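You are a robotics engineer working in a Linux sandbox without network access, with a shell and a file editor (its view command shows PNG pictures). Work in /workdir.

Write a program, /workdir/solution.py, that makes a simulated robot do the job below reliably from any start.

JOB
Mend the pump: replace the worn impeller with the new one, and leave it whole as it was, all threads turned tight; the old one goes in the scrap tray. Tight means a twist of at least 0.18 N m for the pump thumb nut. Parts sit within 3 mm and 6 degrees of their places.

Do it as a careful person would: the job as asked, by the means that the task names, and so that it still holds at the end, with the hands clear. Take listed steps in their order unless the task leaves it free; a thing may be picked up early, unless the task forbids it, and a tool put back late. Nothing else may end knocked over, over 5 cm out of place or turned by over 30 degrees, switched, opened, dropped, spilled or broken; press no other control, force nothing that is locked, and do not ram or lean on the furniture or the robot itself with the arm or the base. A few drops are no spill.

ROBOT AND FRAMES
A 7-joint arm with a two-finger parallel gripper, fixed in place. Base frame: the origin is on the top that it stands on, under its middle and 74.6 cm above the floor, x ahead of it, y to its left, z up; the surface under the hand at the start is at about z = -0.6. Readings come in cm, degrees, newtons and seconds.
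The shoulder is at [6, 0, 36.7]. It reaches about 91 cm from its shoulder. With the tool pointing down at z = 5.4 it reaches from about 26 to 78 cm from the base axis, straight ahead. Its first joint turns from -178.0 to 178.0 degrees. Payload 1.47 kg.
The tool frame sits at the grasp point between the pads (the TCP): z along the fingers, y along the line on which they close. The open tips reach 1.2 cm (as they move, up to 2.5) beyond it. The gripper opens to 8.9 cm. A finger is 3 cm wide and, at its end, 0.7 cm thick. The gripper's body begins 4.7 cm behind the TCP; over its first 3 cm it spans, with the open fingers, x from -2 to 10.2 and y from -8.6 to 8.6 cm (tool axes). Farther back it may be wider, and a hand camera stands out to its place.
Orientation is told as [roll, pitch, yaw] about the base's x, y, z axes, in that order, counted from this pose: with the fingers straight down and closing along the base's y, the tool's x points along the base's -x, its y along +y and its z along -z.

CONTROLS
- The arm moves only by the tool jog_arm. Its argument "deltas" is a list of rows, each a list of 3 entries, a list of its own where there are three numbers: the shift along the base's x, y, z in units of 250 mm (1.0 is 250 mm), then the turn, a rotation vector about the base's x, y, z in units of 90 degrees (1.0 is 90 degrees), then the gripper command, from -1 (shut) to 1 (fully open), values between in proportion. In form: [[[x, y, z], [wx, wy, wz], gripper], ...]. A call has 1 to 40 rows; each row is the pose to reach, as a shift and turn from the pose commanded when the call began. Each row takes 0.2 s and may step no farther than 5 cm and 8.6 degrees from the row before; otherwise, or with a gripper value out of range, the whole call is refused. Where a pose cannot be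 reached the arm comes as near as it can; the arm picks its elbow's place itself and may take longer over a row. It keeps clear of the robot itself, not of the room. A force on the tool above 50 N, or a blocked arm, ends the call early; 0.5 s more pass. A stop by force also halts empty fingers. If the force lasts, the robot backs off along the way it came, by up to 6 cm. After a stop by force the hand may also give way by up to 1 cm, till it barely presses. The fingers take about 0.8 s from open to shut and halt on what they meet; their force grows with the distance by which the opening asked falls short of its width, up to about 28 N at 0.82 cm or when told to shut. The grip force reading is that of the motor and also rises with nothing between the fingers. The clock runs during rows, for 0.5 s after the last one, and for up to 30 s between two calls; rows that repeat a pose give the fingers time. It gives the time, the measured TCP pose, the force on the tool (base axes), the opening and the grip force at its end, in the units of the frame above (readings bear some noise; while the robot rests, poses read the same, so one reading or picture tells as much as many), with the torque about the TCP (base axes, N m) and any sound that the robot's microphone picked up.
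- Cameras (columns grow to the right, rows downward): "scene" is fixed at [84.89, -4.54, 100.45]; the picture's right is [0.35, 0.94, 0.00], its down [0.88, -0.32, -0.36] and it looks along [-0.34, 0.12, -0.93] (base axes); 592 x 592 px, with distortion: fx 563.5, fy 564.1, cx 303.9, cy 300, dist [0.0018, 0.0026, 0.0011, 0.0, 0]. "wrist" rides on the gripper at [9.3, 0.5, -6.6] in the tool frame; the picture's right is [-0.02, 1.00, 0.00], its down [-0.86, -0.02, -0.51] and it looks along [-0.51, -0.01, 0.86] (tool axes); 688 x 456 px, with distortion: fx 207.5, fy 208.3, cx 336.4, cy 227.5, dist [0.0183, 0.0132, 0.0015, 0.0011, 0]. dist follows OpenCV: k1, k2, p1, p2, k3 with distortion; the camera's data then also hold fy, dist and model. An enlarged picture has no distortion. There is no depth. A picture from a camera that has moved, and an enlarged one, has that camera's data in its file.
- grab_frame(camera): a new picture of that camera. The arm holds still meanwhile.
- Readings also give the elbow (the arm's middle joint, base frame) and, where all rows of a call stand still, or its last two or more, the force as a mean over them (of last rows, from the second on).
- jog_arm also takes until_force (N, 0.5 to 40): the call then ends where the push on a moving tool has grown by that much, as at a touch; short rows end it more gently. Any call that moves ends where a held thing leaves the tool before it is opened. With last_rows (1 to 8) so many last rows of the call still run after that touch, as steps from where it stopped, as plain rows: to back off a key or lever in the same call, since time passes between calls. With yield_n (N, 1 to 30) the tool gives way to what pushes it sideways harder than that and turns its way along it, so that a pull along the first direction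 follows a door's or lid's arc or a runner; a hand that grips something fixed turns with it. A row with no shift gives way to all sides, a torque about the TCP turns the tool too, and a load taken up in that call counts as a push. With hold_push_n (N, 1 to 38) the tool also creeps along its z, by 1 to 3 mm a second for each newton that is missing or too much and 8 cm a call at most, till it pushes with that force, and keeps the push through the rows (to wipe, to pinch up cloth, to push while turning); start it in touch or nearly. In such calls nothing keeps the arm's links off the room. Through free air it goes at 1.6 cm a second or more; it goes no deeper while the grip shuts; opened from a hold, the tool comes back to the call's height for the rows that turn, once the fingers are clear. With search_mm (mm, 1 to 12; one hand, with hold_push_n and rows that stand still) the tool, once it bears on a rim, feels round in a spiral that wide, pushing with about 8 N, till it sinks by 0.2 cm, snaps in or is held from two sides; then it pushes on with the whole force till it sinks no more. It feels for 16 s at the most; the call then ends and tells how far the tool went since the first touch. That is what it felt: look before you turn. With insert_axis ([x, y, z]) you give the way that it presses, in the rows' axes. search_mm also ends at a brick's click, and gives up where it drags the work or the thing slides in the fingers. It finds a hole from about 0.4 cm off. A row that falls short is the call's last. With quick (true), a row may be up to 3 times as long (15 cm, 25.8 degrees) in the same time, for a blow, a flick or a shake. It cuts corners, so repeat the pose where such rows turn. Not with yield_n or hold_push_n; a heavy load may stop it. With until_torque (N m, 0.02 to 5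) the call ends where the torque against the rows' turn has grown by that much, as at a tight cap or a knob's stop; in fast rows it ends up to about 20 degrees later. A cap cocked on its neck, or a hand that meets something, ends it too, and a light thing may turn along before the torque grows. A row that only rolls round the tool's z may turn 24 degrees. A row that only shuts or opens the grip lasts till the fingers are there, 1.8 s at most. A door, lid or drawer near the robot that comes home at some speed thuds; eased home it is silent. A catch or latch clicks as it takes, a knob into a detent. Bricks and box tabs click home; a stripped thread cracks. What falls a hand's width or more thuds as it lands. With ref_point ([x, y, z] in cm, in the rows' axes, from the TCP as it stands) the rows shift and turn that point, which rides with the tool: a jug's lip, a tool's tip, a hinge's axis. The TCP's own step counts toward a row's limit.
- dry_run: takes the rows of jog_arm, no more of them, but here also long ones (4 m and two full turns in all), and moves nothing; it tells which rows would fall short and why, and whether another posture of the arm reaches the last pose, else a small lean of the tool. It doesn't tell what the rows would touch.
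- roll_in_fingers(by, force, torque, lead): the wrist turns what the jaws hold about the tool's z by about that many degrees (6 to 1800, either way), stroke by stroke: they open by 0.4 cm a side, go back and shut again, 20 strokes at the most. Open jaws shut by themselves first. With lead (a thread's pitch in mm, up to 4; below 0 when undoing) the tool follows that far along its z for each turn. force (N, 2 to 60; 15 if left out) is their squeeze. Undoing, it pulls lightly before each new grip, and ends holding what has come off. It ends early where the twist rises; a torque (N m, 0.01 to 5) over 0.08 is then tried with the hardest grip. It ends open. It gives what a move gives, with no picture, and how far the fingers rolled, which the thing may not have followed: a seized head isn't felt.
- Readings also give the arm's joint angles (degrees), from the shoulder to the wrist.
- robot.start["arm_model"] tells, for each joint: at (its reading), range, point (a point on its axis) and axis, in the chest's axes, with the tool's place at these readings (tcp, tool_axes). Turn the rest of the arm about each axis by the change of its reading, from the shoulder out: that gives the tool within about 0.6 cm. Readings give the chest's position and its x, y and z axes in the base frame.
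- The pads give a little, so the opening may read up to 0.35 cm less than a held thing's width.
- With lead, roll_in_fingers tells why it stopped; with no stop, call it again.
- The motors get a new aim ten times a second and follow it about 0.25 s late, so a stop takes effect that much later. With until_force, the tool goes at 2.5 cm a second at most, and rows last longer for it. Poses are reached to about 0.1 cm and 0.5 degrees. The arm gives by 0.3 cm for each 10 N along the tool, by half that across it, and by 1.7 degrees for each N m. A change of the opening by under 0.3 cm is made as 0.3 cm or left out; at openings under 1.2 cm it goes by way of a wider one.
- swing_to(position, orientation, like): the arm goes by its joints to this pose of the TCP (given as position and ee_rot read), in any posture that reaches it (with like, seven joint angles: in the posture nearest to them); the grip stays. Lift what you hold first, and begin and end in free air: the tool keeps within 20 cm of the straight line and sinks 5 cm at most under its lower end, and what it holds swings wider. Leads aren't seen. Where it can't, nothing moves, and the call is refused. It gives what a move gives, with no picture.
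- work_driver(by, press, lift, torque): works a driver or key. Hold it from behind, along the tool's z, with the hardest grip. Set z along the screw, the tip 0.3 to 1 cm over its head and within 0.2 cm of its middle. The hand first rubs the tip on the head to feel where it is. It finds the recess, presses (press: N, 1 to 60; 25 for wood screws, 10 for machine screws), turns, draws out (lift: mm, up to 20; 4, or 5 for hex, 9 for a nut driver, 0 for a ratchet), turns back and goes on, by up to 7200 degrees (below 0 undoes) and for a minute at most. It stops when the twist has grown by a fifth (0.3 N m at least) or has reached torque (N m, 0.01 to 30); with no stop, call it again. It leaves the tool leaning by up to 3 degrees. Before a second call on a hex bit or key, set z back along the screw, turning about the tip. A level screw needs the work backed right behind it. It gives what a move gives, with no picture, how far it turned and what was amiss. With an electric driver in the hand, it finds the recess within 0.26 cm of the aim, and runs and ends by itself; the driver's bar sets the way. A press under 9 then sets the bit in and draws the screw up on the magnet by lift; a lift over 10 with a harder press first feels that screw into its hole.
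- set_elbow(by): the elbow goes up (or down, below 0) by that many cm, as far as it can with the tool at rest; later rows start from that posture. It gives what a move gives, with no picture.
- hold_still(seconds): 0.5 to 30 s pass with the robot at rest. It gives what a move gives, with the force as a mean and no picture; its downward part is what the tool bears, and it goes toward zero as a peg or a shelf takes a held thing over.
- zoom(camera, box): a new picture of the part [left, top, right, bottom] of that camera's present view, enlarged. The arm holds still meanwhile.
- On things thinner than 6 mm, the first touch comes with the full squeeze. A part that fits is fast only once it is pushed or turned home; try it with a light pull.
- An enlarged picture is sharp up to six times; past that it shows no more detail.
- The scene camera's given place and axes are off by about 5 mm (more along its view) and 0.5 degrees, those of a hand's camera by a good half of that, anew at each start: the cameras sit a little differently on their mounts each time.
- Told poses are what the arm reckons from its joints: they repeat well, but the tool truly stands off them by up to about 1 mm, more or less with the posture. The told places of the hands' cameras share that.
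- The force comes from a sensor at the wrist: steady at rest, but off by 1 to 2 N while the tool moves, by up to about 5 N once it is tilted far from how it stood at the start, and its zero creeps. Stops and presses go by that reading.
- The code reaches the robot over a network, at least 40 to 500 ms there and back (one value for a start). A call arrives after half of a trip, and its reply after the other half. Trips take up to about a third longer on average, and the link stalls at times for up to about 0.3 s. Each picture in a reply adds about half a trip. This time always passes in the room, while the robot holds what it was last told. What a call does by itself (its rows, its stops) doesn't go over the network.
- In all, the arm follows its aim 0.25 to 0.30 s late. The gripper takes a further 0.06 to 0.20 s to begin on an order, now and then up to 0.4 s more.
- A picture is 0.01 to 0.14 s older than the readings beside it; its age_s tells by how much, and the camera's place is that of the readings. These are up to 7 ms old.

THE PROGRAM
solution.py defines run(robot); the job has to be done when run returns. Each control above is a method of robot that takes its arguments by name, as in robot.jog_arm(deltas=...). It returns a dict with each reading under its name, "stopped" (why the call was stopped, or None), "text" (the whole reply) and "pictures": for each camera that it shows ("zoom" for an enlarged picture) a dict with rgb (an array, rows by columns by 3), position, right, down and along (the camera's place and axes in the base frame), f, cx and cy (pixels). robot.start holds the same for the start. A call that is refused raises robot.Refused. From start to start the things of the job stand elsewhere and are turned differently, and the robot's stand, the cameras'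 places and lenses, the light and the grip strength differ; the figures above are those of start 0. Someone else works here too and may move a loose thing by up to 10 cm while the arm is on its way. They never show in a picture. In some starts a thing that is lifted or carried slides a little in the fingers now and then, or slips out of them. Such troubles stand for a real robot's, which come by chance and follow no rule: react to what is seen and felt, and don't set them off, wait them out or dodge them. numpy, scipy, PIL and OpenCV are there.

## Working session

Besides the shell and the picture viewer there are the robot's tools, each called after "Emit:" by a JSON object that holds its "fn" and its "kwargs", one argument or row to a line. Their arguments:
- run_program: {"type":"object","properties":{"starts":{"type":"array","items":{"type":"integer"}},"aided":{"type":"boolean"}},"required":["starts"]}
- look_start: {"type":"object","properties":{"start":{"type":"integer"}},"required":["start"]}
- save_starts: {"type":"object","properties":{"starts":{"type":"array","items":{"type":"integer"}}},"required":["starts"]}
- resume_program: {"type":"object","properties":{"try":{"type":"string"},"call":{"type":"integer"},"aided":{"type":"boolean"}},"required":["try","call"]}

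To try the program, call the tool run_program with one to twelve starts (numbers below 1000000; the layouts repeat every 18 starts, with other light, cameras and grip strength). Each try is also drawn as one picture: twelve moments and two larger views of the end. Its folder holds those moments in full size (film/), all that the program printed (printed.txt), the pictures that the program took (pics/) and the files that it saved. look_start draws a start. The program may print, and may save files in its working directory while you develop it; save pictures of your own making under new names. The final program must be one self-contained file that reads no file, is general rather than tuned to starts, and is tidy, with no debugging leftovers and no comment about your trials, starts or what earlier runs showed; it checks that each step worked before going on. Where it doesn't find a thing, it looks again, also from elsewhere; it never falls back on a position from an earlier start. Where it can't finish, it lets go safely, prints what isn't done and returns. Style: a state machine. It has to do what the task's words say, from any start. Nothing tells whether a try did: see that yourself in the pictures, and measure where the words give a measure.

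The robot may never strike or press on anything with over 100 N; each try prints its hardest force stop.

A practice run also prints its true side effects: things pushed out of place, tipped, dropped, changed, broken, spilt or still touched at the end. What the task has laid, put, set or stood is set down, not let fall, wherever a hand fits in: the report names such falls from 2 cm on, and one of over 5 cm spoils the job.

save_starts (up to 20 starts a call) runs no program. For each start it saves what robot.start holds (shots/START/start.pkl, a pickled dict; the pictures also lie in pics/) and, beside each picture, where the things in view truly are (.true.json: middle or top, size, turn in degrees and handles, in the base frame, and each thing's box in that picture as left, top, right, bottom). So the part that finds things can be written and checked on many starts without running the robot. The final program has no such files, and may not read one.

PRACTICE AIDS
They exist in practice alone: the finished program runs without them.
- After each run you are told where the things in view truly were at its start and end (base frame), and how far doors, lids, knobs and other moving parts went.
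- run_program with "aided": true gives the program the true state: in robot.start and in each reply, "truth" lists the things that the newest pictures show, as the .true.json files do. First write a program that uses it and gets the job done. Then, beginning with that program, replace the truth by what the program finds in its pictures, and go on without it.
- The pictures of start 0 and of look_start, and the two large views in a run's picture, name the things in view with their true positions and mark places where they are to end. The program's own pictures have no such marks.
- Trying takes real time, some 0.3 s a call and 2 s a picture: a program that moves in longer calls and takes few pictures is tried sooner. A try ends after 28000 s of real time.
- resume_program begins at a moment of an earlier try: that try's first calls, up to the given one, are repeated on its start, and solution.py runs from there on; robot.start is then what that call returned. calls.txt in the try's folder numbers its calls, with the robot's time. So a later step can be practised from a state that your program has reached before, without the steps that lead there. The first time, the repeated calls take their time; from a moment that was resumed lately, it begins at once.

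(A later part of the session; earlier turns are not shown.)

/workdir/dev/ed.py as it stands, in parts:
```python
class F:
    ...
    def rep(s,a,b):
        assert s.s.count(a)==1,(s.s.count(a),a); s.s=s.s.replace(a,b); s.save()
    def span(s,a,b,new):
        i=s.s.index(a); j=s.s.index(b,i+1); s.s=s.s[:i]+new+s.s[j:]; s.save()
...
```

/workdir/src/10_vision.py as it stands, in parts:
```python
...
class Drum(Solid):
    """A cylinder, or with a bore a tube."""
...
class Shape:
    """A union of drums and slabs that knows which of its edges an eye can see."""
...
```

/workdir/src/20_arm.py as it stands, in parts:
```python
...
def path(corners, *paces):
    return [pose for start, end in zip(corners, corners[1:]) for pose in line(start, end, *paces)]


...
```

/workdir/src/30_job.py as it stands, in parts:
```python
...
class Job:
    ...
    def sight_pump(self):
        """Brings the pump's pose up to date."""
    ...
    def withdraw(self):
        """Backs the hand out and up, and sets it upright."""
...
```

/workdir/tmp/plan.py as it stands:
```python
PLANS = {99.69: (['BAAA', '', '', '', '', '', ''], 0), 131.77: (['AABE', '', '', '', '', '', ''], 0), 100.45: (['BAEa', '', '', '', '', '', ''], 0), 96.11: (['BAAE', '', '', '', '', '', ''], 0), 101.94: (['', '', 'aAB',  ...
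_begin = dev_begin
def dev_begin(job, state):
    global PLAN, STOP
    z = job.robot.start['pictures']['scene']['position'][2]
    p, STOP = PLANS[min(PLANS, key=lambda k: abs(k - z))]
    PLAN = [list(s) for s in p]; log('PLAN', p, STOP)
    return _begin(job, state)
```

```bash
cd /workdir && sed -n 1,330p src/30_job.py
```

```text
# ---------------------------------------------------------------- job

TRAVEL_HEIGHT, SEARCH_HEIGHT, SWING_HEIGHT = 20.5, 31.0, 40.0  # of the TCP over the table
STROKE = 135                # the roll to either side with which a nut is turned
TIGHT, TIGHT_AIM = 0.23, 0.3  # the twist that a nut has to take, and the one at which turning ends
PATIENCE = 16               # how often a state is tried for one part
PUSH = 38.0                 # the force that drives a push fit home


class Job:
    """The state machine. Each state is a method that gives the next one."""

    def __init__(self, robot):
        self.robot, self.arm = robot, Arm(robot)
        self.kept = [Nut(STUD_X), Nut(-STUD_X), Cover(), Strainer(), Cap()]
        self.worn, self.spare = WornImpeller(), NewImpeller(place=LOST)
        self.parts = [*self.kept, self.worn, self.spare]
        self.part, self.hold = self.parts[0], None  # the part being worked on, and its pose in the tool frame
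        self.bench = self.mount = None
        self.lens, self.lens_tool = View(robot.start["pictures"]["wrist"]), self.arm.tool
        self.visits = Counter()

    def run(self):
        state = self.survey
        state = dev_begin(self, state)  #DEV
        while state:
            self.visits[state, self.part] += 1
            if self.visits[state, self.part] > PATIENCE and state != self.choose:
                state = self.give_up
            dev_state(self, state)  #DEV
            try:
                state = state()
            except (Trouble, self.robot.Refused) as trouble:
                print(f"Setback with the {self.part.name} in {state.__name__}: {trouble}.")
                log('TROUBLE', state.__name__, self.part.name, trouble)  #DEV
                if isinstance(trouble, Slipped):
                    self.part.pose, self.part.place = self.arm.tool.carry(self.hold), LOST
                self.part.doubtful = True
                state = self.regroup

    @property
    def ceiling(self):
        return self.bench.floor + TRAVEL_HEIGHT

    @property
    def seat(self):
        return self.bench.pump.carry(self.part.seat)

    # ------------------------------------------------------------ looking

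    def look(self, point, radius):
        """An enlarged picture from the hand camera of what lies within radius of the point."""
        as_at_start = self.lens_tool.world(self.arm.tool.local(point))
        half = np.clip(radius * self.lens.pixels_per_cm(as_at_start), 38, self.lens.extent / 2)
        middle = np.clip(self.lens.project(as_at_start), half, self.lens.extent - half)
        box = np.concatenate([middle - half, middle + half]).astype(int).tolist()
        reply = self.robot.zoom(camera="wrist", box=box)
        view = View(reply["pictures"]["zoom"], self.mount, self.arm.tool, self.arm.opening)
        if self.arm.holding:
            view.screens = [(self.part.shape, self.arm.tool.carry(self.hold))]
        dev_look(self, reply, view)  #DEV
        return view

    def look_down(self, point, radius, height=TRAVEL_HEIGHT):
        """Takes the hand over the point, or as near as it gets, and looks past what it holds."""
        z = self.bench.floor + height
        aside = 4 + self.part.shape.radius / 2 if self.arm.holding else 0
        tool = rolled(within_reach(at_height(point - 5 * heading(bearing(point)), z)))
        sides = [tool.shifted(side * tool.rot[:, 1]) for side in (aside, -aside)]
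        self.arm.travel(min(sides, key=lambda pose: apart(pose.at, self.arm.tool.at)), z)
        return self.look(point, radius)

    def look_around(self, point, radius):
        """Pictures of the point from four sides."""
        views, z = [], self.bench.floor + SEARCH_HEIGHT
        self.arm.asked = WIDE_OPEN
        for angle in sorted((-135, -45, 45, 135), reverse=bool(roll(self.arm.aim) > 0)):
            at = rolled(at_height(point, z), angle).world([4, 0, 0])
            self.arm.travel(rolled(within_reach(at), angle), z)
            views.append(self.look(point, radius))
            views[-1].screens = [(self.bench.pump_shape(), self.bench.pump), (TRAY, self.bench.tray)]
        return views

    def sight_pump(self):
        """Brings the pump's pose up to date."""
        bench, shape, freedom = self.bench, self.bench.pump_shape(), slack(xy=0.5, yaw=3)
        views = [self.look_down(bench.pump.world(UP * RIM_Z), 10)]
        pose = spot(views, shape, spun(bench.pump, (0, -3, 3, -6, 6)), 1.5, freedom)[0]
        if pose.score < SEEN:
            views = [self.look_down(bench.pump.world(UP * RIM_Z), SHIFTED + 8, SEARCH_HEIGHT)]
            pose = spot(views, shape, spun(bench.pump, range(-60, 61, 5)), SHIFTED, freedom, 3)[0]
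        dev_fit(self, 'pump', views, shape, pose, bench.pump)  #DEV
        if pose.score < SEEN:
            raise Trouble("the pump is not to be seen")
        bench.pump = pose

    def sight_pump_closely(self):
        bench = self.bench
        views = [self.look(bench.pump.world(UP * RIM_Z), 9)]
        pose = refine(views, bench.pump_shape(), bench.pump, slack(xy=0.2, yaw=0.5))
        dev_fit(self, 'pump near', views, None, pose, bench.pump)  #DEV
        if pose.score < SEEN:
            raise Trouble("the pump has moved")
        bench.pump = pose

    def sight_tray(self):
        bench = self.bench
        for tile in bench.tiles(bench.tray.at):
            views = [self.look_down(tile, SHIFTED + 7, SEARCH_HEIGHT)]
            guesses = spun(Pose(tile), range(0, 180, 6))
            pose = spot(views, TRAY, guesses, SHIFTED, slack(xy=0.5, yaw=4, size=0.02), 3)[0]
            dev_fit(self, 'tray', views, TRAY, pose, bench.tray)  #DEV
            if pose.score > SEEN:
                bench.tray = pose
                return
        raise Trouble("the scrap tray is not to be seen")

    def sight_lying(self):
        """Tells whether the part is seen lying where it was left, and brings its pose up to date."""
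        part = self.part
        views = [self.look(part.middle, part.shape.radius + 1.5)]
        pose = spot(views, part.shape, [part.pose], 1.2, part.freedom(xy=0.5, z=0.01))[0]
        dev_fit(self, part.name + ' lying', views, part.shape, pose, part.pose)  #DEV
        if pose.score > SURE:
            part.pose = pose
        return pose.score > SURE

    def sight_seated(self):
        """How far the part stands above its seat on the pump."""
        part, seat = self.part, self.seat
        views = [self.look(seat.world(part.shape.middle), part.shape.radius + 1)]
        pose = best_of(refine(views, part.core, seat.shifted(UP * z), slack(xy=0.03, z=0.3))
                       for z in np.arange(0, PIN_TOP - part.seat_height, 0.3))
        dev_fit(self, part.name + ' seated', views, part.shape, pose, seat)  #DEV
        if pose.score < SURE:
            part.pose, part.place = seat, LOST
            raise Trouble("it is not seen on its seat")
        return pose.at[2] - seat.at[2]

    def sight_held(self):
        """Measures how the part sits in the fingers. Tells whether it is seen there, along the tool."""
        part, tool = self.part, self.arm.tool
        taken = tool.carry(Pose(self.hold.at, turn(UP * self.hold.yaw) @ turn([180, 0, 0]), self.hold.size))
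        views = [self.look(taken.world(UP * part.shape.height / 3), part.shape.radius + 1.0)]
        views[0].screens = []
        straight = spot(views, part.shape, [taken], 0.8, part.freedom(xy=0.2, z=0.2))[0]
        free = refine(views, part.shape, straight, part.freedom(xy=0.2, z=0.2, tilt=4))
        dev_fit(self, part.name + ' held', views, part.shape, straight, taken)  #DEV
        dev_fit(self, part.name + ' free', views, part.shape, free, taken)  #DEV
        askew = free.score > straight.score + 0.08 and free.relative(straight).tilt > part.askew
        if max(free.score, straight.score) > SEEN:
            self.hold = tool.relative(free if askew else straight)
        return straight.score > SURE and not askew

    def examine(self, point, reach, height):
        """Looks closely for the part, lying any way, within reach of the point and up to height over it."""
        part, size = self.part, self.bench.pump.size
        grain = 0.04 + 0.05 * part.core.radius
        spacing = 15 if part.core.radius > 2 else 22.5
        views = self.look_around(point + UP * (height + part.shape.height) / 2, reach + part.shape.radius + 1)
        guesses = [part.core.resting(point + UP * z, rot, size) for z in np.arange(0, height, 5 * grain)
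                   for rot in tilted(np.arange(0, 181, spacing), spacing)]
        roughs = search(views, part.core, guesses, reach, grain, 8)
        windows = np.geomspace(2.5 * grain, 0.05, 5)
        fits = [refine(views, part.core, rough, slack(xy=0.5, z=0.5, tilt=15), windows) for rough in roughs]
        dev_examine(self, 'examine', views, point, reach, height, fits)  #DEV
        pose = best_of([Pose(point), *(fit for fit in fits if not self.bench.mistaken(part, fit))])
        if part.symmetry and pose.score > SEEN:
            guesses = spun(pose, range(0, part.symmetry, 3))
            pose = spot(views, part.shape, guesses, 0.2, part.freedom(xy=0.3, z=0.3, tilt=3))[0]
        dev_fit(self, part.name + ' examined', views, part.shape, pose, part.pose)  #DEV
        return pose

    def sightings(self):
        """Matches for the lost part on top of the pump and on the table, from its last place outward."""
        part, bench = self.part, self.bench
        lowest = IMPELLER_Z if part.fixing == PRESSED else part.seat_height
        tops = [bench.pump.world([x, 0, max(lowest, RIM_Z * bool(x))]) for x in (0, STUD_X, -STUD_X)]
        places = sorted(tops + bench.tiles(part.middle), key=lambda place: np.linalg.norm(place - part.middle))
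        for place in places + bench.tiles(part.middle + 0.75 * SHIFTED):
            if place[2] > bench.floor + 1:
                yield self.examine(place, 3.6, 3.2)
                continue
            views = self.look_around(place, SHIFTED + part.core.radius)
            guesses = [part.core.resting(place + UP * z, rot, bench.pump.size) for z in (0, 0.6)
                       for rot in tilted((0, part.side, 180), 15)]
            hints = spot(views, part.core, guesses, SHIFTED, slack(xy=0.5, z=0.3, tilt=8), 24)
            dev_examine(self, 'tile', views, place, SHIFTED, 0, hints)  #DEV
            points = []
            for hint in hints:
                point = at_height(hint.world(part.core.middle), bench.floor)
                if len(points) < (3 if hint.score > HINT else 1) and all(apart(point, other) > 2 for other in points) and not bench.mistaken(part, hint):
                    points.append(point)
                    yield self.examine(point, 1.0 + 0.5 * part.core.radius, 1.0)

    # ------------------------------------------------------------ handling

    def easiest(self, options):
        """Of the options (drawback, tool pose, ...) the best one that the arm gets to, or None."""
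        options = sorted((option for option in options if option[0] < np.inf), key=lambda option: option[0])
        return next((option for option in options[:150] if self.arm.can_travel(option[1], self.ceiling)), None)

    def take(self, tool, width, leeway=0.35):
        """Goes at the part along the tool, from just in front of it, and grips it."""
        arm, along = self.arm, tool.rot[:, 2]
        arm.settle(backed(tool, (tool.at - arm.aim.at) @ along))
        if arm.feel(tool.at[2], way=along):
            if np.linalg.norm(arm.tool.at - tool.at) > 0.4:
                raise Trouble("the fingers met something")
            arm.ease()
        arm.grip(width, leeway)
        self.hold = arm.tool.relative(self.part.pose)
        self.hold.at[1] = tool.local(self.part.pose.at)[1]

    def withdraw(self):
        """Backs the hand out and up, and sets it upright."""
        arm = self.arm
        with suppress(OutOfReach):
            if arm.tool.at[2] < self.ceiling - 1 and leaning(arm.aim):
                arm.move(backed(arm.aim))
            arm.rise(self.ceiling)
            if leaning(arm.aim):
                arm.move(upright(arm.aim))
        self.unwind()

    def unwind(self):
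        """Mends the arm's posture, high over the bench, if a lean has twisted it."""
        arm = self.arm
        if arm.contortion > (100 if arm.holding else 25) or leaning(arm.aim):
            with suppress(OutOfReach):
                arm.rise(self.bench.floor + SEARCH_HEIGHT)
            arm.swing(at_height((arm.tool.at + self.bench.pump.at) / 2, self.bench.floor + SEARCH_HEIGHT + 3))

    def carry(self, goal):
        """Takes the held part to over the goal, keeping it low so that it would not fall far."""
        self.arm.creep(*self.bench.low_way(self.part, self.hold, self.arm.aim, goal))

    def carry_to(self, spots):
        """Takes the held part to just over the easiest of the spots. Gives the tool pose that sets it down."""
        option = self.easiest(self.bench.set_downs(self.part, self.hold, self.arm.opening, spots))
        if not option:
            raise Trouble("there is no place to set it down")
        log('SET DOWN', option[0], option[1].at, 'roll', roll(option[1]), 'lean', np.degrees(np.arcsin(option[1].rot[2, 0])), 'tilt', option[1].carry(self.hold).tilt)  #DEV
        self.carry(option[1])
        return option[1]

    def set_down(self, tool, place):
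        """Lowers the held part till it bears, lets go and looks whether it stands."""
        part, arm = self.part, self.arm
        if arm.feel(tool.at[2] + 0.8) and arm.tool.at[2] > tool.at[2] + 1.2:
            # Either something lies there or the part has sunk in the fingers: allow for both.
            self.bench.bad_spots.append(tool.at)
            self.hold = arm.tool.relative(tool.carry(self.hold))
            raise Trouble("it bears too early")
        if not arm.feel(self.bench.floor, 2.0, pace=0.15):
            raise Trouble("nothing bears it")
        arm.ease()
        pose = arm.tool.carry(self.hold)
        foot = at_height(pose.world(part.shape.middle), tool.carry(self.hold).world(part.shape.corners)[:, 2].min())
        part.pose, part.place, part.leaving = Pose(foot, turn(UP * pose.yaw), pose.size), LOST, False
        arm.release()
        self.withdraw()
        if not part.doubtful and self.sight_lying():
            part.place = place

    def on_thread(self):
        """Tries the held nut with a light pull."""
        arm, z = self.arm, self.arm.aim.at[2]
        held_back = arm.strain(0.45, 3.0, stride=0.07)
        if held_back:
            arm.follow([raised(arm.aim, z)])
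        return held_back

    def regrip(self, angle):
        """Takes the nut anew at this roll. Gives the twist that the sensor read while the fingers were free."""
        arm = self.arm
        arm.release()
        arm.spin(angle - roll(arm.aim))
        arm.idle, twist = arm.force, arm.twist
        arm.grip(self.part.width * self.seat.size)
        return twist

    # ------------------------------------------------------------ states: getting to know the bench

    def survey(self):
        """Finds the pump, the tray, the new impeller and the bare table, with the arm out of the picture."""
        scene = View(self.robot.start["pictures"]["scene"])
        middle = scene.origin - scene.axes[2] * scene.origin[2] / scene.axes[2, 2]
        side = (-1) ** self.visits[self.survey, self.part]
        self.arm.rise(SWING_HEIGHT)
        self.arm.swing(at_height(SHOULDER + 30 * heading(bearing(middle) + 75 * side), SWING_HEIGHT))
        views = [View(self.robot.grab_frame(camera="scene")["pictures"]["scene"])]
        covers = spot(views, ROUND_COVER, [Pose(middle + UP * RIM_Z)], 45, slack(xy=0.5, size=0.03), 4)
        pump = best_of(spot(views, SHUT_PUMP, spun(cover.shifted(-UP * RIM_Z * cover.size), range(0, 180, 4)), 1.0,
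                            slack(xy=0.5, yaw=3, size=0.03))[0] for cover in covers)
        if pump.score < SEEN:
            raise Trouble("the pump is not to be seen")
        tray = spot(views, TRAY, spun(Pose(middle), range(0, 180, 8)), 50, slack(xy=0.5, yaw=4), 4)[0]
        spare = spot(views, ROUND_IMPELLER, [Pose(middle + UP * BOARD_HEIGHT)], 45, slack(xy=0.5, tilt=5), 4)[0]
        log('survey', [(p.at, p.score) for p in (pump, tray, spare)])  #DEV
        table = TableMap(views[0], pump, [(pump.at, 16), (tray.at, 11), (spare.at, 11)])
        self.bench, self.spare.pose = Bench(self.parts, pump, tray, table), spare
        return self.measure

    def measure(self):
        """Measures the pump and the hand camera's mount from four sides, and the height by touch."""
        arm, bench, views = self.arm, self.bench, []
        arm.asked = WIDE_OPEN
        for height, angle, aside in ((13, -135, 6), (6, -45, -3), (13, 45, -6), (6, 135, 3)):
            tool = rolled(bench.pump.at + UP * (SHUT_PUMP.height + height), angle)
            arm.move(tool.shifted(aside * tool.rot[:, 1]))
            views.append(self.look(bench.pump.world(UP * 10), 9.5))
        pump, mount = calibrate(views, bench.pump)
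        dev_fit(self, 'pump', views, SHUT_PUMP, pump, bench.pump)  #DEV
        if pump.score < SEEN:
            raise Trouble("the pump is not where it was seen")
        spout = pump.world(UP * SHUT_PUMP.height) + UP * tip_length(0)
        arm.asked = 0.0
        arm.move(rolled(spout + UP * 2.5, 90))
        if not arm.feel(spout[2] - 2.5, pace=0.2):
            raise Trouble("the pump's spout is not where it was seen")
        error = UP * (arm.tool.at[2] - spout[2])
        shift = pump.at + error - bench.pump.at
        bench.pump, self.mount = pump.shifted(error), mount + [*views[0].told[1] @ error, 0, 0, 0]
        log('calibrated', bench.pump.at, bench.pump.yaw, bench.pump.size, self.mount, error)  #DEV
        bench.table.middle, bench.tray, self.spare.pose = bench.pump.at, bench.tray.shifted(shift), self.spare.pose.shifted(shift)
        return self.choose
```

```bash
cd /workdir && sed -n 331,600p src/30_job.py; cat dev/plan.py; cat dev/build.py; cat dev/ev.sh
```

```text
    def choose(self):
        """Decides on the next step from where the parts are."""
        if self.part.place == IN_HAND:
            return self.scrap if self.part is self.worn else self.park
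        waiting = [part for part in self.parts if part.leaving]
        waiting += [part for part in (self.spare, *reversed(self.kept)) if not part.fast]
        if self.part.place != LOST:
            if not waiting:
                return self.inspect
            self.part = waiting[0]
        return {ON_PUMP: self.grip_fitted, LOOSE: self.fetch, LOST: self.locate}[self.part.place]

    # ------------------------------------------------------------ states: taking apart

    def grip_fitted(self):
        """Grips a part that is on the pump, to take it off or to fit it further."""
        part, arm = self.part, self.arm
        angle = (-STROKE if part.leaving else STROKE) if part.fixing == SCREWED else 0

        def grasp(proud):
            part.pose = self.seat.shifted(UP * proud)
            return min(part.usual_grasps(), key=lambda tool: abs(roll(tool) - angle))

        arm.asked = part.width * self.seat.size + PLAY
        self.sight_pump()
        highest = (PIN_TOP - part.seat_height) * part.doubtful + max(part.shape.height - part.tip, 2.0)
        arm.travel(grasp(highest + 1.0), self.ceiling)
        self.sight_pump_closely()
        self.take(grasp(max(self.sight_seated(), 0.0)), part.width * self.seat.size)
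        part.doubtful = False
        if part.fixing == SCREWED:
            return self.unscrew if part.leaving else self.start_thread
        return self.pull_off if part.leaving else self.push_on

    def unscrew(self):
        part = self.part
        proud = part.pose.at[2] - self.seat.at[2]
        for _ in range(14):
            self.arm.spin(2 * STROKE, THREAD_PITCH)
            proud += THREAD_PITCH * STROKE / 180
            if proud > THREAD_LENGTH / 2 and not self.on_thread():
                part.place = IN_HAND
                return self.park
            part.easy_strokes += 1
            self.regrip(-STROKE)
        raise Trouble("it does not come off")

    def pull_off(self):
        part, arm = self.part, self.arm
        seated = arm.tool.at[2]
        if arm.feel(seated + PIN_TOP - part.seat_height + 0.4, 18.0, pace=0.3) or arm.load[2] < -5:
            arm.feel(seated - 0.5)
            raise Trouble("it does not come off")
        part.place = IN_HAND
        return self.choose

    def park(self):
        stands = self.part.landings(self.hold, self.arm.opening).min() < 15
        self.set_down(self.carry_to(self.bench.free_spots(self.part, 6 if stands else 12)), LOOSE)
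        return self.choose

    def scrap(self):
        bench = self.bench
        if self.part.doubtful:
            self.sight_tray()
        middle = at_height(bench.tray.at, bench.floor + TRAY_FLOOR)
        tool = self.carry_to([middle, middle - heading(bearing(middle))])
        views = [self.look(bench.tray.world(TRAY.middle), 12)]
        tray = spot(views, TRAY, spun(bench.tray, (0, -3, 3)), 2.5, slack(xy=0.3, yaw=2, size=0.03))[0]
        dev_fit(self, 'tray near', views, TRAY, tray, bench.tray)  #DEV
        if tray.score < SEEN:
            raise Trouble("the scrap tray has moved")
        bench.tray = tray
        if apart(tray.at, middle) > 0.6:
            return self.scrap
        self.set_down(tool, IN_TRAY)
        return self.choose

    # ------------------------------------------------------------ states: putting together

    def fetch(self):
        """Picks up a part that stands free, in the grip in which it can be fitted."""
        part, arm = self.part, self.arm
        tools = part.usual_grasps()
        option = self.easiest(zip(self.bench.risks(part, tools), tools, itertools.count()))
        if not option:
            return self.retrieve
        arm.asked = part.width + 2 * PLAY
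        arm.travel(option[1].shifted(UP * (part.shape.height + 1.5)), self.ceiling)
        part.place = LOST
        if not self.sight_lying():
            raise Trouble("it is no longer where it was")
        self.take(part.usual_grasps()[option[2]], part.width * part.pose.size)
        part.place = IN_HAND
        return self.offer if self.sight_held() else self.park

    def offer(self):
        """Lines the held part up with its seat and lowers it till it bears."""
        part, arm = self.part, self.arm

        def seating():
            seats = spun(self.seat, range(0, 360, part.symmetry or 15))
            tools = [seat.carry(self.hold.relative(Pose(np.zeros(3)))) for seat in seats]
            if part.fixing == SCREWED:
                return min(tools, key=lambda tool: abs(roll(tool) - STROKE))
            return next(filter(reachable, tools))

        entry = (PIN_TOP - part.seat_height) * self.seat.size
        clear = entry + (1.1 if isinstance(part, Strainer) else 0.4)
        self.carry(seating())
        self.sight_pump_closely()
        if not self.sight_held():
            raise Trouble("it has turned in the fingers")
        tool = seating()
        arm.settle(tool.shifted(UP * clear))
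        arm.feel(tool.at[2] - 0.5, 12.0 if part.fixing == PRESSED else 4.0, pace=0.15)
        proud = arm.tool.at[2] - tool.at[2]
        log('offer gap', proud)  #DEV
        if proud > {SCREWED: entry + 0.4, PRESSED: entry - 0.12, LAID: 0.4}[part.fixing]:
            raise Trouble("it does not go in")
        return self.start_thread if part.fixing == SCREWED else self.push_on

    def push_on(self):
        """Pushes the held part down on its seat and lets go."""
        part, arm = self.part, self.arm
        part.place = ON_PUMP
        if part.fixing == PRESSED:
            seated = arm.tool.at[2] + self.seat.at[2] - arm.tool.world(self.hold.at)[2]
            arm.feel(seated - 0.6, PUSH if part is self.spare else PUSH / 2, pace=0.15)
            log('push gap', arm.tool.at[2] - seated)  #DEV
        arm.ease()
        arm.release()
        return self.press_cap if isinstance(part, Cap) else self.check_seat

    def press_cap(self):
        """Presses on the cap with the fingertips, as it may take more force than the grip passes on."""
        arm, top = self.arm, self.seat.world(UP * CAP.height) + UP * tip_length(0)
        arm.rise(top[2] + 1.5)
        arm.open(0.0)
        arm.settle(Pose(top + UP * 1.2, arm.aim.rot))
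        if not arm.feel(top[2] - 0.5, PUSH, pace=0.15):
            raise Trouble("it does not bear the push")
        log('press gap', arm.tool.at[2] - top[2])  #DEV
        return self.check_seat

    def start_thread(self):
        arm = self.arm
        arm.feel(arm.tool.at[2] - 1.0, pace=0.15)
        arm.spin(-2 * STROKE, THREAD_PITCH, turning=12, until_torque=0.15)
        arm.ease()
        self.part.place = ON_PUMP if self.on_thread() else IN_HAND
        if self.part.place == IN_HAND:
            raise Trouble("it did not catch its thread")
        return self.tighten

    def tighten(self):
        """Runs the nut down stroke by stroke, and turns it in small steps till it takes the twist."""
        part, arm = self.part, self.arm
        for _ in range(12):
            idle = self.regrip(STROKE)
            part.easy_strokes -= 1
            if not arm.spin(-2 * STROKE, THREAD_PITCH, turning=22.5 if part.easy_strokes > 1 else 9, until_torque=0.12):
                continue
            if roll(arm.aim) < 30 - STROKE:
                idle = self.regrip(0)
            twists = [0.0]
            while len(twists) < 15 and twists[-1] < TIGHT_AIM:
                arm.spin(-2.5)
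                twists.append(arm.twist - idle)
            log('twists', np.array(twists))  #DEV
            if max(twists) > TIGHT:
                arm.release()
                return self.check_seat
        part.leaving = True
        raise Trouble("it does not come tight")

    def check_seat(self):
        part, arm = self.part, self.arm
        arm.rise(self.seat.world(UP * part.shape.height)[2] + tip_length(0) + 1.5)
        self.sight_pump_closely()
        if self.sight_seated() > 0.2:
            part.leaving = part.fixing != PRESSED
            raise Trouble("it is not down on its seat")
        part.fast = True
        return self.choose

    def inspect(self):
        """Has a last look into the tray and at the pump, and takes the hand clear."""
        self.part = self.worn
        self.sight_tray()
        if not (self.sight_lying() and self.bench.in_tray(self.worn)):
            self.worn.place = LOST
            return self.locate
        self.sight_pump()
        self.arm.rise(self.bench.floor + SEARCH_HEIGHT)
        print("The pump is mended and the worn impeller lies in the scrap tray.")

    # ------------------------------------------------------------ states: after a setback

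    def regroup(self):
        if self.mount is None:
            return self.survey
        if self.part.place != IN_HAND:
            self.arm.release()
        self.withdraw()
        self.sight_pump()
        return self.choose

    def locate(self):
        """Finds the part wherever and however it lies."""
        part, bench = self.part, self.bench
        pose = next((pose for pose in self.sightings() if pose.score > SEEN), None)
        if pose is None:
            return self.give_up
        pose = pose.shifted(UP * max(bench.floor - pose.world(part.shape.corners)[:, 2].min(), 0))
        part.pose, part.doubtful = pose, True
        straight, height = pose.tilt < 2 * part.askew, pose.at[2] - bench.floor
        if straight and part.fixing != LAID and apart(pose.at, self.seat.at) < 0.3 and height < PIN_TOP * pose.size:
            part.place = ON_PUMP
        elif part is self.worn and bench.in_tray(part):
            part.place, part.leaving = IN_TRAY, False
        elif (part is not self.worn and pose.tilt < part.askew and height < BOARD_HEIGHT + 0.5
              and bench.gap_from(part)(part.middle) > part.shape.radius + 2):
            part.pose = Pose(pose.at, turn(UP * pose.yaw), pose.size)
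            part.place, part.leaving, part.doubtful = LOOSE, False, False
        return self.retrieve if part.place == LOST else self.choose

    def retrieve(self):
        """Picks the part up as it lies, leaning so that it can be set down more upright."""
        part, arm = self.part, self.arm
        part.place, part.doubtful = LOST, True
        for play in (PLAY, PLAY / 2):
            if option := self.easiest(self.bench.grasps(part, play)):
                break
        else:
            raise Trouble("the fingers cannot get at it")
        _, tool, span = option
        log('GRASP', option[0], tool.at, 'roll', roll(tool), 'lean', np.degrees(np.arcsin(tool.rot[2, 0])), 'span', span, 'middle in tool', tool.local(part.middle), 'axis', tool.relative(part.pose).rot[:, 2])  #DEV
        arm.asked = span + play
        arm.travel(backed(tool), self.ceiling)
        self.take(tool, span, leeway=1.5)
        if arm.feel(backed(tool).at[2], 6.0, way=tool.rot[:, 2]):
            arm.feel(tool.at[2], way=tool.rot[:, 2])
            raise Trouble("it is caught on something")
        part.place = IN_HAND
        self.carry(upright(arm.aim))
        self.unwind()
        return self.choose

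    def give_up(self):
        """Puts down what the hand holds, takes the hand clear and tells what is not done."""
        arm = self.arm
        with suppress(Trouble, self.robot.Refused):
            if self.part.place == IN_HAND:
                self.park()
        with suppress(Trouble, self.robot.Refused):
            if arm.holding and self.part.place == IN_HAND:
                arm.feel(self.bench.floor)
                self.part.place = LOOSE
            arm.release()
            arm.rise(SEARCH_HEIGHT)
        undone = [f"the {part.name} is {part.place} and not fitted anew" for part in (self.spare, *self.kept) if not part.fast]
        if self.worn.place != IN_TRAY:
            undone.insert(0, f"the worn impeller is {self.worn.place}, not in the scrap tray")
        print("Not done: " + ("; ".join(undone) or "the last check") + ".")


def run(robot):
    Job(robot).run()
# plan.py 7=BAa,,,,,,:0 ...  -> tmp/plan.py and dev build
import sys,pickle,os
d={}
for a in sys.argv[1:]:
    n,r=a.split('='); p,stop=r.split(':')
    key=round(float(pickle.load(open('/workdir/shots/%s/start.pkl'%n,'rb'))['pictures']['scene']['position'][2]),2)
    assert key not in d
    d[key]=((p.split(',')+['']*7)[:7],int(stop))
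open('/workdir/tmp/plan.py','w').write('''PLANS = %r
_begin = dev_begin
def dev_begin(job, state):
    global PLAN, STOP
    z = job.robot.start['pictures']['scene']['position'][2]
    p, STOP = PLANS[min(PLANS, key=lambda k: abs(k - z))]
    PLAN = [list(s) for s in p]; log('PLAN', p, STOP)
    return _begin(job, state)
'''%d)
os.system('cd /workdir && python3 dev/build.py dev/juggle.py tmp/plan.py')
import glob,sys
def source(dev=False):
    s=''
    for f in sorted(glob.glob('/workdir/src/*.py')):
        if '05_' not in f: s+=open(f).read()
    s=s.replace('#SHAPES\n',open('/workdir/src/05_shapes.py').read()+'\n')
    if not dev: s=''.join(l for l in s.splitlines(True) if '#DEV' not in l)
    return s
if __name__=='__main__':
    dev='final' not in sys.argv
    s=source(dev)
    if dev:
        for f in ['/workdir/dev/hooks.py']+sys.argv[1:]: s+='\n\n'+open(f).read()
    open('/workdir/solution.py','w').write(s)
    compile(s,'solution.py','exec')
#!/bin/bash
# ev.sh run [from [to]] : events only
awk -v a=${2:-0} -v b=${3:-99999} '{ if ($1==".") n=$2; if (n>=a && n<=b) print }' /workdir/runs/$1/log.txt | grep -E "${PAT:-TROUBLE|FORCED|GRASP|SET DOWN|TILE|EXAMINE|left the tool|give_up|inspect|above 50|Error}" | grep -v 'forced$' | sed -E 's/  */ /g; s/, /,/g; s/\[ /[/g; s/ \]/]/g; s/([0-9]\.[0-9]{2})[0-9]+/\1/g; s/^( (TILE|EXAMINE) [0-9]+) \[[^]]*\]/\1/; s/ 0\.[012][0-9]\/t[0-9]+\[[^]]*\]x?//g; s/middle in tool/mid/; s/thumb //' | cut -c1-170
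```

```bash
cd /workdir && cat dev/lab.py; cat dev/scores.py; cat dev/juggle.py; cat dev/hooks.py; ls runs | tail -30; df -h . | tail -1
```

```text
import sys,pickle,glob,json,time
sys.path.insert(0,'/workdir/dev')
import build
exec(build.source(),globals())
if 'tip_length' not in globals():
    def tip_length(w): return 1.2+np.sqrt(5.5**2-(w/2-0.9)**2)-4.204
np.set_printoptions(precision=3,suppress=True,linewidth=170)
def toolpose(r): return Pose(r['position'],Rotation.from_euler('xyz',r['ee_rot'],degrees=True).as_matrix()@np.diag([-1.,1,-1]))
def load_orbit(f,mount=np.zeros(6)):
    out,truth=pickle.load(open(f,'rb'))
    return [View(p,mount,toolpose(r),r['gripper_width']) for p,r in out],truth
def thing(truth,name): return [t for t in truth if t['name']==name][0]
def draw(view,items,crop=None,size=None):
    im=np.ascontiguousarray(view.rgb[:,:,::-1].astype('u1')); k=1; o=np.zeros(2)
    px=[view.project(sh.edges(p,view)[0]) for sh,p in items]
    if crop and len(px[0]):
        c=(px[0].min(0)+px[0].max(0))/2; h=max((px[0].max(0)-px[0].min(0)).max()/2*crop,10); k=size/(2*h); o=c-h
        im=cv2.warpAffine(im,np.array([[k,0,-k*o[0]],[0,k,-k*o[1]]]),(size,size),flags=cv2.INTER_CUBIC)
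    for q,col in zip(px,[(0,255,0),(0,0,255),(255,255,0),(255,0,255)]*9):
        for u,v in (q-o)*k: cv2.circle(im,(int(round(u)),int(round(v))),1,col,-1)
    return im
def sheet(ims,cols,out='/workdir/tmp/a.png'):
    h=max(i.shape[0] for i in ims); w=max(i.shape[1] for i in ims)
    ims=[cv2.copyMakeBorder(i,0,h-i.shape[0],0,w-i.shape[1],0) for i in ims]
    while len(ims)%cols: ims.append(np.zeros_like(ims[0]))
    cv2.imwrite(out,np.vstack([np.hstack(ims[i:i+cols]) for i in range(0,len(ims),cols)]))
def dims(cases,shape,window=0.1):
    """per rim: least-squares (outward, up) correction over cases=[(views,pose)]"""
    for pts,out,_ in shape.rims:
        if not len(pts): continue
        A=[];b=[]
        for views,pose in cases:
            for v in views:
                key=(id(v),id(shape),window,tuple(pose.at))
                if key not in _c: _c[key]=match_edges(v,shape,pose,window)
                m=_c[key]
                if not m: continue
                d=np.linalg.norm(m.points[:,None]-pts,axis=2); sel=d.min(1)<1e-4
                if not sel.any(): continue
                P=m.points[sel]; o=out[d.argmin(1)[sel]]
                f=lambda Q:((v.project(pose.world(Q))-m.pixels[sel])*m.across[sel]).sum(1)/m.noise
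                e=f(P); A.append(np.c_[(f(P+.01*o)-e)/.01,(f(P+.01*UP)-e)/.01]); b.append(e)
        if not A: continue
        A=np.vstack(A); b=np.concatenate(b)
        best=min((least_squares(lambda x:np.r_[A@x+b,x*2],x0,loss='cauchy') for x0 in ([0,0],[window/2,0],[-window/2,0],[0,window],[0,-window])),key=lambda r:r.cost)
        e=A@best.x+b
        print('rim p0',pts[0],'n',out[0][:2],'N',len(b),'d_out,d_z',best.x,'inl %.2f'%(abs(e)<1.5).mean())
_c={}
def load_pic(f):
    p=json.load(open(f[:-4]+'.json')); p['rgb']=cv2.imread(f)[:,:,::-1]; return p
def unp(f):
    out=[]
    with open(f,'rb') as h:
        while True:
            try: out.append(pickle.load(h))
            except EOFError: return out
def PP(t): return None if t is None else Pose(*t)
class Run:
    def __init__(s,name):
        s.d='/workdir/runs/'+name; s.looks={l['n']:l for l in unp(s.d+'/looks.pkl')}; s.fits=unp(s.d+'/fits.pkl')
        fs=sorted(glob.glob(s.d+'/pics/*_zoom.png'),key=lambda f:int(f.split('/')[-1].split('_')[0]))
        for l,f in zip(s.looks.values(),fs[len(fs)-len(s.looks):]): l['file']=f
    def view(s,n):
        l=s.looks[n]; return View(load_pic(l['file']),l['mount'],PP(l['tool']),l['opening'])
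    def tagged(s,*tags): return [(s.view(f['n']),PP(f['pose']),f) for f in s.fits if f['tag'] in tags]
class FakeRobot:
    Refused=ValueError
    def __init__(s,run):
        s.d='/workdir/runs/'+run
        fs=sorted(glob.glob(s.d+'/pics/*_scene.png'))
        s.start=dict(pickle.load(open('/workdir/shots/0/start.pkl','rb')))
        s.start['pictures']={'scene':load_pic(fs[0]),'wrist':s.start['pictures']['wrist']}; s.scene=load_pic(fs[1])
    def grab_frame(s,camera): return {'pictures':{'scene':s.scene}}
def surveyed(run):
    j=Job(FakeRobot(run)); j.arm.rise=j.arm.swing=lambda *a:None; j.survey(); return j
def bench_for(n):
    p,t,m=pickle.load(open('/workdir/tmp/bench%d.pkl'%n,'rb')); T=TableMap.__new__(TableMap); T.__dict__=m
    parts=[Nut(STUD_X),Nut(-STUD_X),Cover(),Strainer(),Cap(),WornImpeller(),NewImpeller(place=LOST)]
    return Bench(parts,Pose(**p),Pose(**t),T)
def lean_of(t): return np.degrees(np.arcsin(t.rot[2,0]))
def describe(b,part,opts):
    if not opts: return 'NONE'
    c,t,span=min(opts,key=lambda o:o[0]); h=t.relative(part.pose); L=part.landings(h,span); k=L.argmin()
    tl=stance(np.zeros(3),0,LEANS[k]); p=tl.carry(h)
    drop=p.world(part.shape.corners)[:,2].min()-tl.world(finger_room(span))[:,2].min()
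    return 'n=%d c=%.0f lean %.0f roll %.0f span %.1f ax.y %.1f mid %s -> lean %d tilt %.0f drop %.2f'%(len(opts),c,lean_of(t),roll(t),span,h.rot[1,2],(t.local(part.middle)-UP*tip_length(span)).round(1),LEANS[k],p.tilt,drop)
import sys,glob,re,collections
d=collections.defaultdict(list)
for a in sys.argv[1:]:
    for f in glob.glob('/workdir/runs/%s_start*/log.txt'%a):
        for l in open(f):
            m=re.match(r'  FIT (\d+) (.*) score ([\d.]+)',l)
            if m and 'examined' not in l: d[m[2]].append((float(m[3]),f.split('/')[-2].replace('_start','/')+':'+m[1]))
for k,v in sorted(d.items()):
    v.sort(); print('%-22s n=%3d med %.2f  low'%(k,len(v),v[len(v)//2][0]),' '.join('%.2f(%s)'%x for x in v[:3]))
# practice only: forced drops. PLAN[i] = list of kinds for part i; STOP = index after which the run ends
def _todo(job): return PLAN[job.parts.index(job.part)]
def juggle(self):
    part, arm, bench = self.part, self.arm, self.bench
    kind = _todo(self).pop(0)
    rng = np.random.default_rng(int(abs(bench.pump.at[0]) * 1000) + DEV.n)
    part.leaving = True
    if kind in 'Aa':
        self.sight_pump()
        off = rng.uniform(0.1, 0.3) if kind == 'a' else rng.uniform(0.3, 0.6 + part.core.radius * 0.3)
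        at = self.seat.at + UP * (PIN_TOP - part.seat_height + rng.uniform(1, 4)) + off * heading(rng.uniform(0, 360))
        tools = [s.carry(self.hold.relative(Pose(np.zeros(3)))) for s in spun(Pose(at, self.seat.rot, self.seat.size), range(0, 360, part.symmetry or 15))]
        tool = min(tools, key=lambda t: abs(roll(t)))
    else:
        at = bench.free_spots(part, 12)[0]
        if kind == 'E': at = bench.pump.world([0, rng.choice([-1, 1]) * rng.uniform(4.5, 6), 10 + 6 * (self.kept[2].place == ON_PUMP)])
        lean = {'B': rng.uniform(25, 50), 'b': rng.uniform(0, 8), 'E': 0}[kind]
        tool = stance(at + UP * (rng.uniform(3, 6) + 4), bearing(at) + 180 + rng.uniform(-30, 30), lean)
    arm.travel(tool, self.ceiling + 4 * (kind == 'E'))
    log('FORCED DROP', part.name, kind, tool.at)
    arm.open(min(part.width + 4, 8.9))
    self.visits.clear()
    raise Slipped('forced')
def _wrap(name):
    old = getattr(Job, name)
    def state(self):
        if _todo(self) and not self.part.doubtful: return juggle(self)
        return old(self)
    state.__name__ = name
    setattr(Job, name, state)
for _n in ('park', 'scrap', 'offer'): _wrap(_n)
_choose = Job.choose
def choose(self):
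    if self.part.place in (LOOSE, IN_TRAY):
        if _todo(self):
            self.part.doubtful = False
            if self.part.pose.tilt < 10: return self.fetch
        if self.parts.index(self.part) == STOP: return None
    return _choose(self)
Job.choose = choose
_sightings = Job.sightings
Job.sightings = lambda self: itertools.islice(_sightings(self), 10)
import pickle, sys, os
np.set_printoptions(precision=2, suppress=True, linewidth=200)
DEV = SimpleNamespace(n=0, truth=None, time=0, pic=None)
def log(*a):
    with open('log.txt', 'a') as f: print(*[round(float(x), 3) if isinstance(x, (float, np.floating)) else x for x in a], file=f)
def dev_reply(arm, r):
    DEV.time = r['time']
    f = sys._getframe(2); names = []
    while f and len(names) < 2:
        if f.f_code.co_name not in ('send', 'follow'): names.append(f.f_code.co_name)
        f = f.f_back
    extra = [l[:130] for l in r['text'].split('\n') if not any(l.startswith(k) for k in ('time', 'position', 'ee_rot', 'wrist_force:', 'ft_torque', 'gripper_width', 'grip_force', 'joint', 'elbow', 'chest', 'mean f'))]
    extra = [e.replace('the force on the tool changed by as much as was asked; the commanded pose now lies on the row', 'FORCE')[:110] for e in extra]
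    log('   .', DEV.n, r['time'], '<'.join(names), r['position'], r['ee_rot'], 'F', r['wrist_force'], 'T', r['ft_torque'][2], 'w', r['gripper_width'], *extra, 'J', np.round(r['joint angles']).astype(int))
class Counted:
    def __init__(s, robot): s.r = robot; s.start = robot.start; s.Refused = robot.Refused
    def __getattr__(s, k):
        def call(**kw):
            DEV.n += 1
            return getattr(s.r, k)(**kw)
        return call
def dev_begin(job, state):
    job.robot = job.arm.robot = Counted(job.robot)
    return state
def dev_state(job, state):
    log('STATE', state.__name__, job.part and job.part.name, 'call', DEV.n, 't', DEV.time)
def P4(p): return None if p is None else (p.at, p.rot, p.size, p.score)
def dev_look(job, reply, view):
    DEV.truth = reply.get('truth'); view.n = DEV.n; view.truth = DEV.truth or []
    with open('looks.pkl', 'ab') as f:
        pickle.dump(dict(n=DEV.n, mount=job.mount, tool=P4(view.tool), opening=view.opening, truth=DEV.truth, pump=P4(job.bench.pump), tray=P4(job.bench.tray), part=job.part.name, index=job.parts.index(job.part), hold=P4(job.hold) if job.arm.holding else None, places=[p.place for p in job.parts], poses=[P4(p.pose) for p in job.parts]), f)
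TRUE = {'pump': 'drain pump', 'tray': 'scrap tray', 'thumb': 'thumb nut', 'cover': 'pump cover', 'strainer': 'strainer', 'shaft': 'shaft cap', 'worn': 'worn impeller', 'new': 'new impeller'}
def dev_truth(views, name, at):
    t = [x for v in views for x in v.truth if TRUE[name.split()[0]] in x['name'] and 'centre' in x]
    t = min(t, key=lambda x: apart(x['centre'], at)) if t else None
    return ('TRUE', t['centre'], t.get('yaw'), t.get('tilt')) if t else ()
def dev_fit(job, tag, views, shape, pose, before):
    d = (pose.at - before.at) @ job.arm.tool.rot
    log('  FIT', views[-1].n, tag, 'score %.2f' % pose.score, pose.world(shape.middle) if shape else pose.at, 'yaw %.1f tilt %.1f' % (pose.yaw, pose.tilt), 'd(tool)', d, *dev_truth(views, tag, pose.at))
    with open('fits.pkl', 'ab') as f: pickle.dump(dict(n=views[-1].n, ns=[v.n for v in views], tag=tag, pose=P4(pose), before=P4(before)), f)
def dev_examine(job, tag, views, point, reach, height, fits):
    log('  ' + tag.upper(), views[-1].n, point, ' '.join('%.2f/t%.0f%s%s' % (p.score, p.tilt, str(p.world(job.part.shape.middle).round(1)), 'x' * bool(job.bench.mistaken(job.part, p))) for p in sorted(fits, key=lambda p: -p.score)[:2]), *dev_truth(views, job.part.name, point))
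    with open('fits.pkl', 'ab') as f: pickle.dump(dict(n=views[-1].n, ns=[v.n for v in views], tag=tag, point=point, reach=reach, height=height, fits=[P4(p) for p in fits], pose=P4(fits[0])), f)
def run(robot):
    import traceback, contextlib
    try:
        with open('out.txt', 'w') as f, contextlib.redirect_stdout(f): Job(robot).run()
        lines = open('out.txt').read().splitlines(); print(len(lines), 'lines;', lines[-1][:70] if lines else '')
    except Exception:
        log(traceback.format_exc()); print('CRASH', traceback.format_exc().splitlines()[-1])
012_start0
012_start1
012_start12
012_start2
012_start3
012_start4
012_start5
012_start6
013_start12
013_start7
014_start0
014_start4
014_start6
014_start7
015_start0
015_start12
015_start3
015_start4
015_start5
015_start6
015_start7
015_start9
016_start0
016_start4
016_start6
016_start7
017_start12
017_start3
017_start5
017_start9
/dev/vda        252G  2.9G   79G   4% /
```

```bash
cd /workdir && cat > tmp/e.py <<'EOF'
import sys; sys.path.insert(0,'dev')
from ed import F
F('05').span("CAP = Shape(","STRAINER = Shape","""CAP = Shape(Drum(0.97, 0.0, 1.26, 0.415, edges="bsh"), Drum(0.853, 1.26, 1.543, edges="r"),
            Drum(0.51, 1.543, 1.66, edges=""))
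""")
F('30').rep("""        self.withdraw()
        self.sight_pump()
        return self.choose
""","""        self.withdraw()
        if self.part.place != LOST:
            self.sight_pump()
        return self.choose
""")
EOF
cat dev/ed.py; python3 tmp/e.py; grep -n -A3 "^CAP" src/05_shapes.py; python3 dev/scores.py 015 016 017; grep -h "lying score" runs/01[567]*/log.txt | awk '{for(i=1;i<=NF;i++) if($i=="score") s=$(i+1); if (s>0.3 && s<0.75) print}' | sed -E 's/  */ /g' | cut -c1-190
```

```text
class F:
    def __init__(s,n): import glob; s.p=glob.glob('/workdir/src/%s*'%n)[0]; s.s=open(s.p).read()
    def rep(s,a,b):
        assert s.s.count(a)==1,(s.s.count(a),a); s.s=s.s.replace(a,b); s.save()
    def span(s,a,b,new):
        i=s.s.index(a); j=s.s.index(b,i+1); s.s=s.s[:i]+new+s.s[j:]; s.save()
    def save(s): open(s.p,'w').write(s.s)
30:CAP = Shape(Drum(0.97, 0.0, 1.26, 0.415, edges="bsh"), Drum(0.853, 1.26, 1.543, edges="r"),
31-            Drum(0.51, 1.543, 1.66, edges=""))
32-STRAINER = Shape(Drum(3.8, 0.0, 0.29, edges="tb"), Drum(2.18, 0.29, 3.07, edges="r"))
33-ROUND_COVER = Shape(Drum(4.43, 0.0, 0.4, edges="t"), Drum(2.78, 0.4, 3.33), Drum(1.39, 3.33, 6.03, 1.035, edges="th"))
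cover free             n=  2 med 0.89  low 0.87(017/12:808) 0.89(017/12:811)
cover held             n=  2 med 0.90  low 0.87(017/12:808) 0.90(017/12:811)
cover lying            n=  7 med 0.92  low 0.67(015/5:140) 0.75(017/12:165) 0.85(017/12:804)
cover seated           n=  9 med 0.80  low 0.78(017/3:141) 0.79(015/5:125) 0.80(015/12:156)
new impeller free      n=  4 med 0.91  low 0.83(017/12:437) 0.85(017/12:538) 0.91(017/12:570)
new impeller held      n=  4 med 0.90  low 0.84(017/12:437) 0.85(017/12:538) 0.90(017/12:570)
new impeller lying     n=  3 med 0.91  low 0.88(017/12:433) 0.91(017/12:534) 0.93(017/12:566)
new impeller seated    n=  3 med 0.63  low 0.61(017/12:459) 0.63(017/12:476) 0.66(017/12:619)
pump                   n=115 med 0.81  low 0.39(017/3:155) 0.39(017/3:179) 0.39(017/3:199)
pump near              n= 63 med 0.75  low 0.47(017/12:458) 0.48(017/12:475) 0.55(017/12:252)
shaft cap free         n=  2 med 1.00  low 1.00(017/12:627) 1.00(017/12:630)
shaft cap held         n=  2 med 1.00  low 1.00(017/12:627) 1.00(017/12:630)
shaft cap lying        n=  3 med 0.90  low 0.63(017/12:209) 0.90(015/12:214) 0.95(017/12:623)
shaft cap seated       n=  5 med 0.93  low 0.92(015/9:181) 0.92(017/12:192) 0.93(017/12:657)
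strainer free          n=  9 med 0.93  low 0.89(017/5:265) 0.91(017/5:206) 0.92(017/12:730)
strainer held          n=  9 med 0.92  low 0.88(017/5:206) 0.88(017/5:265) 0.90(017/12:727)
strainer lying         n= 10 med 0.87  low 0.78(017/5:293) 0.81(017/12:186) 0.81(017/9:180)
strainer seated        n=  9 med 0.80  low 0.60(017/12:676) 0.62(017/12:738) 0.67(017/12:800)
thumb nut free         n= 12 med 0.99  low 0.95(016/0:89) 0.97(016/7:210) 0.98(016/7:459)
thumb nut held         n= 12 med 0.99  low 0.95(016/0:89) 0.97(016/7:210) 0.98(016/7:459)
thumb nut lying        n= 26 med 0.91  low 0.84(016/4:329) 0.85(017/9:77) 0.86(015/9:135)
thumb nut seated       n= 26 med 0.96  low 0.91(015/5:21) 0.92(015/0:21) 0.92(015/5:75)
tray                   n=  3 med 0.67  low 0.65(017/12:286) 0.67(017/12:354) 0.73(017/12:1036)
tray near              n=  2 med 0.54  low 0.52(017/12:357) 0.54(017/12:289)
worn impeller free     n=  1 med 0.88  low 0.88(017/12:320)
worn impeller held     n=  1 med 0.88  low 0.88(017/12:320)
worn impeller lying    n=  2 med 0.89  low 0.82(017/12:1037) 0.89(017/12:315)
worn impeller seated   n=  3 med 0.74  low 0.67(017/12:253) 0.74(017/12:215) 0.76(015/12:220)
 FIT 140 cover lying score 0.67 [34.24 -3.84 2.52] yaw 166.1 tilt 0.0 d(tool) [-0.01 0.11 0.01] TRUE [34.3, -3.8, 2.6] -11.0 0
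 FIT 209 shaft cap lying score 0.63 [57.12 14.8 0.04] yaw 60.1 tilt 0.0 d(tool) [-0.01 -0. -0. ] TRUE [57.1, 14.8, 0.0] 60.0 0
```

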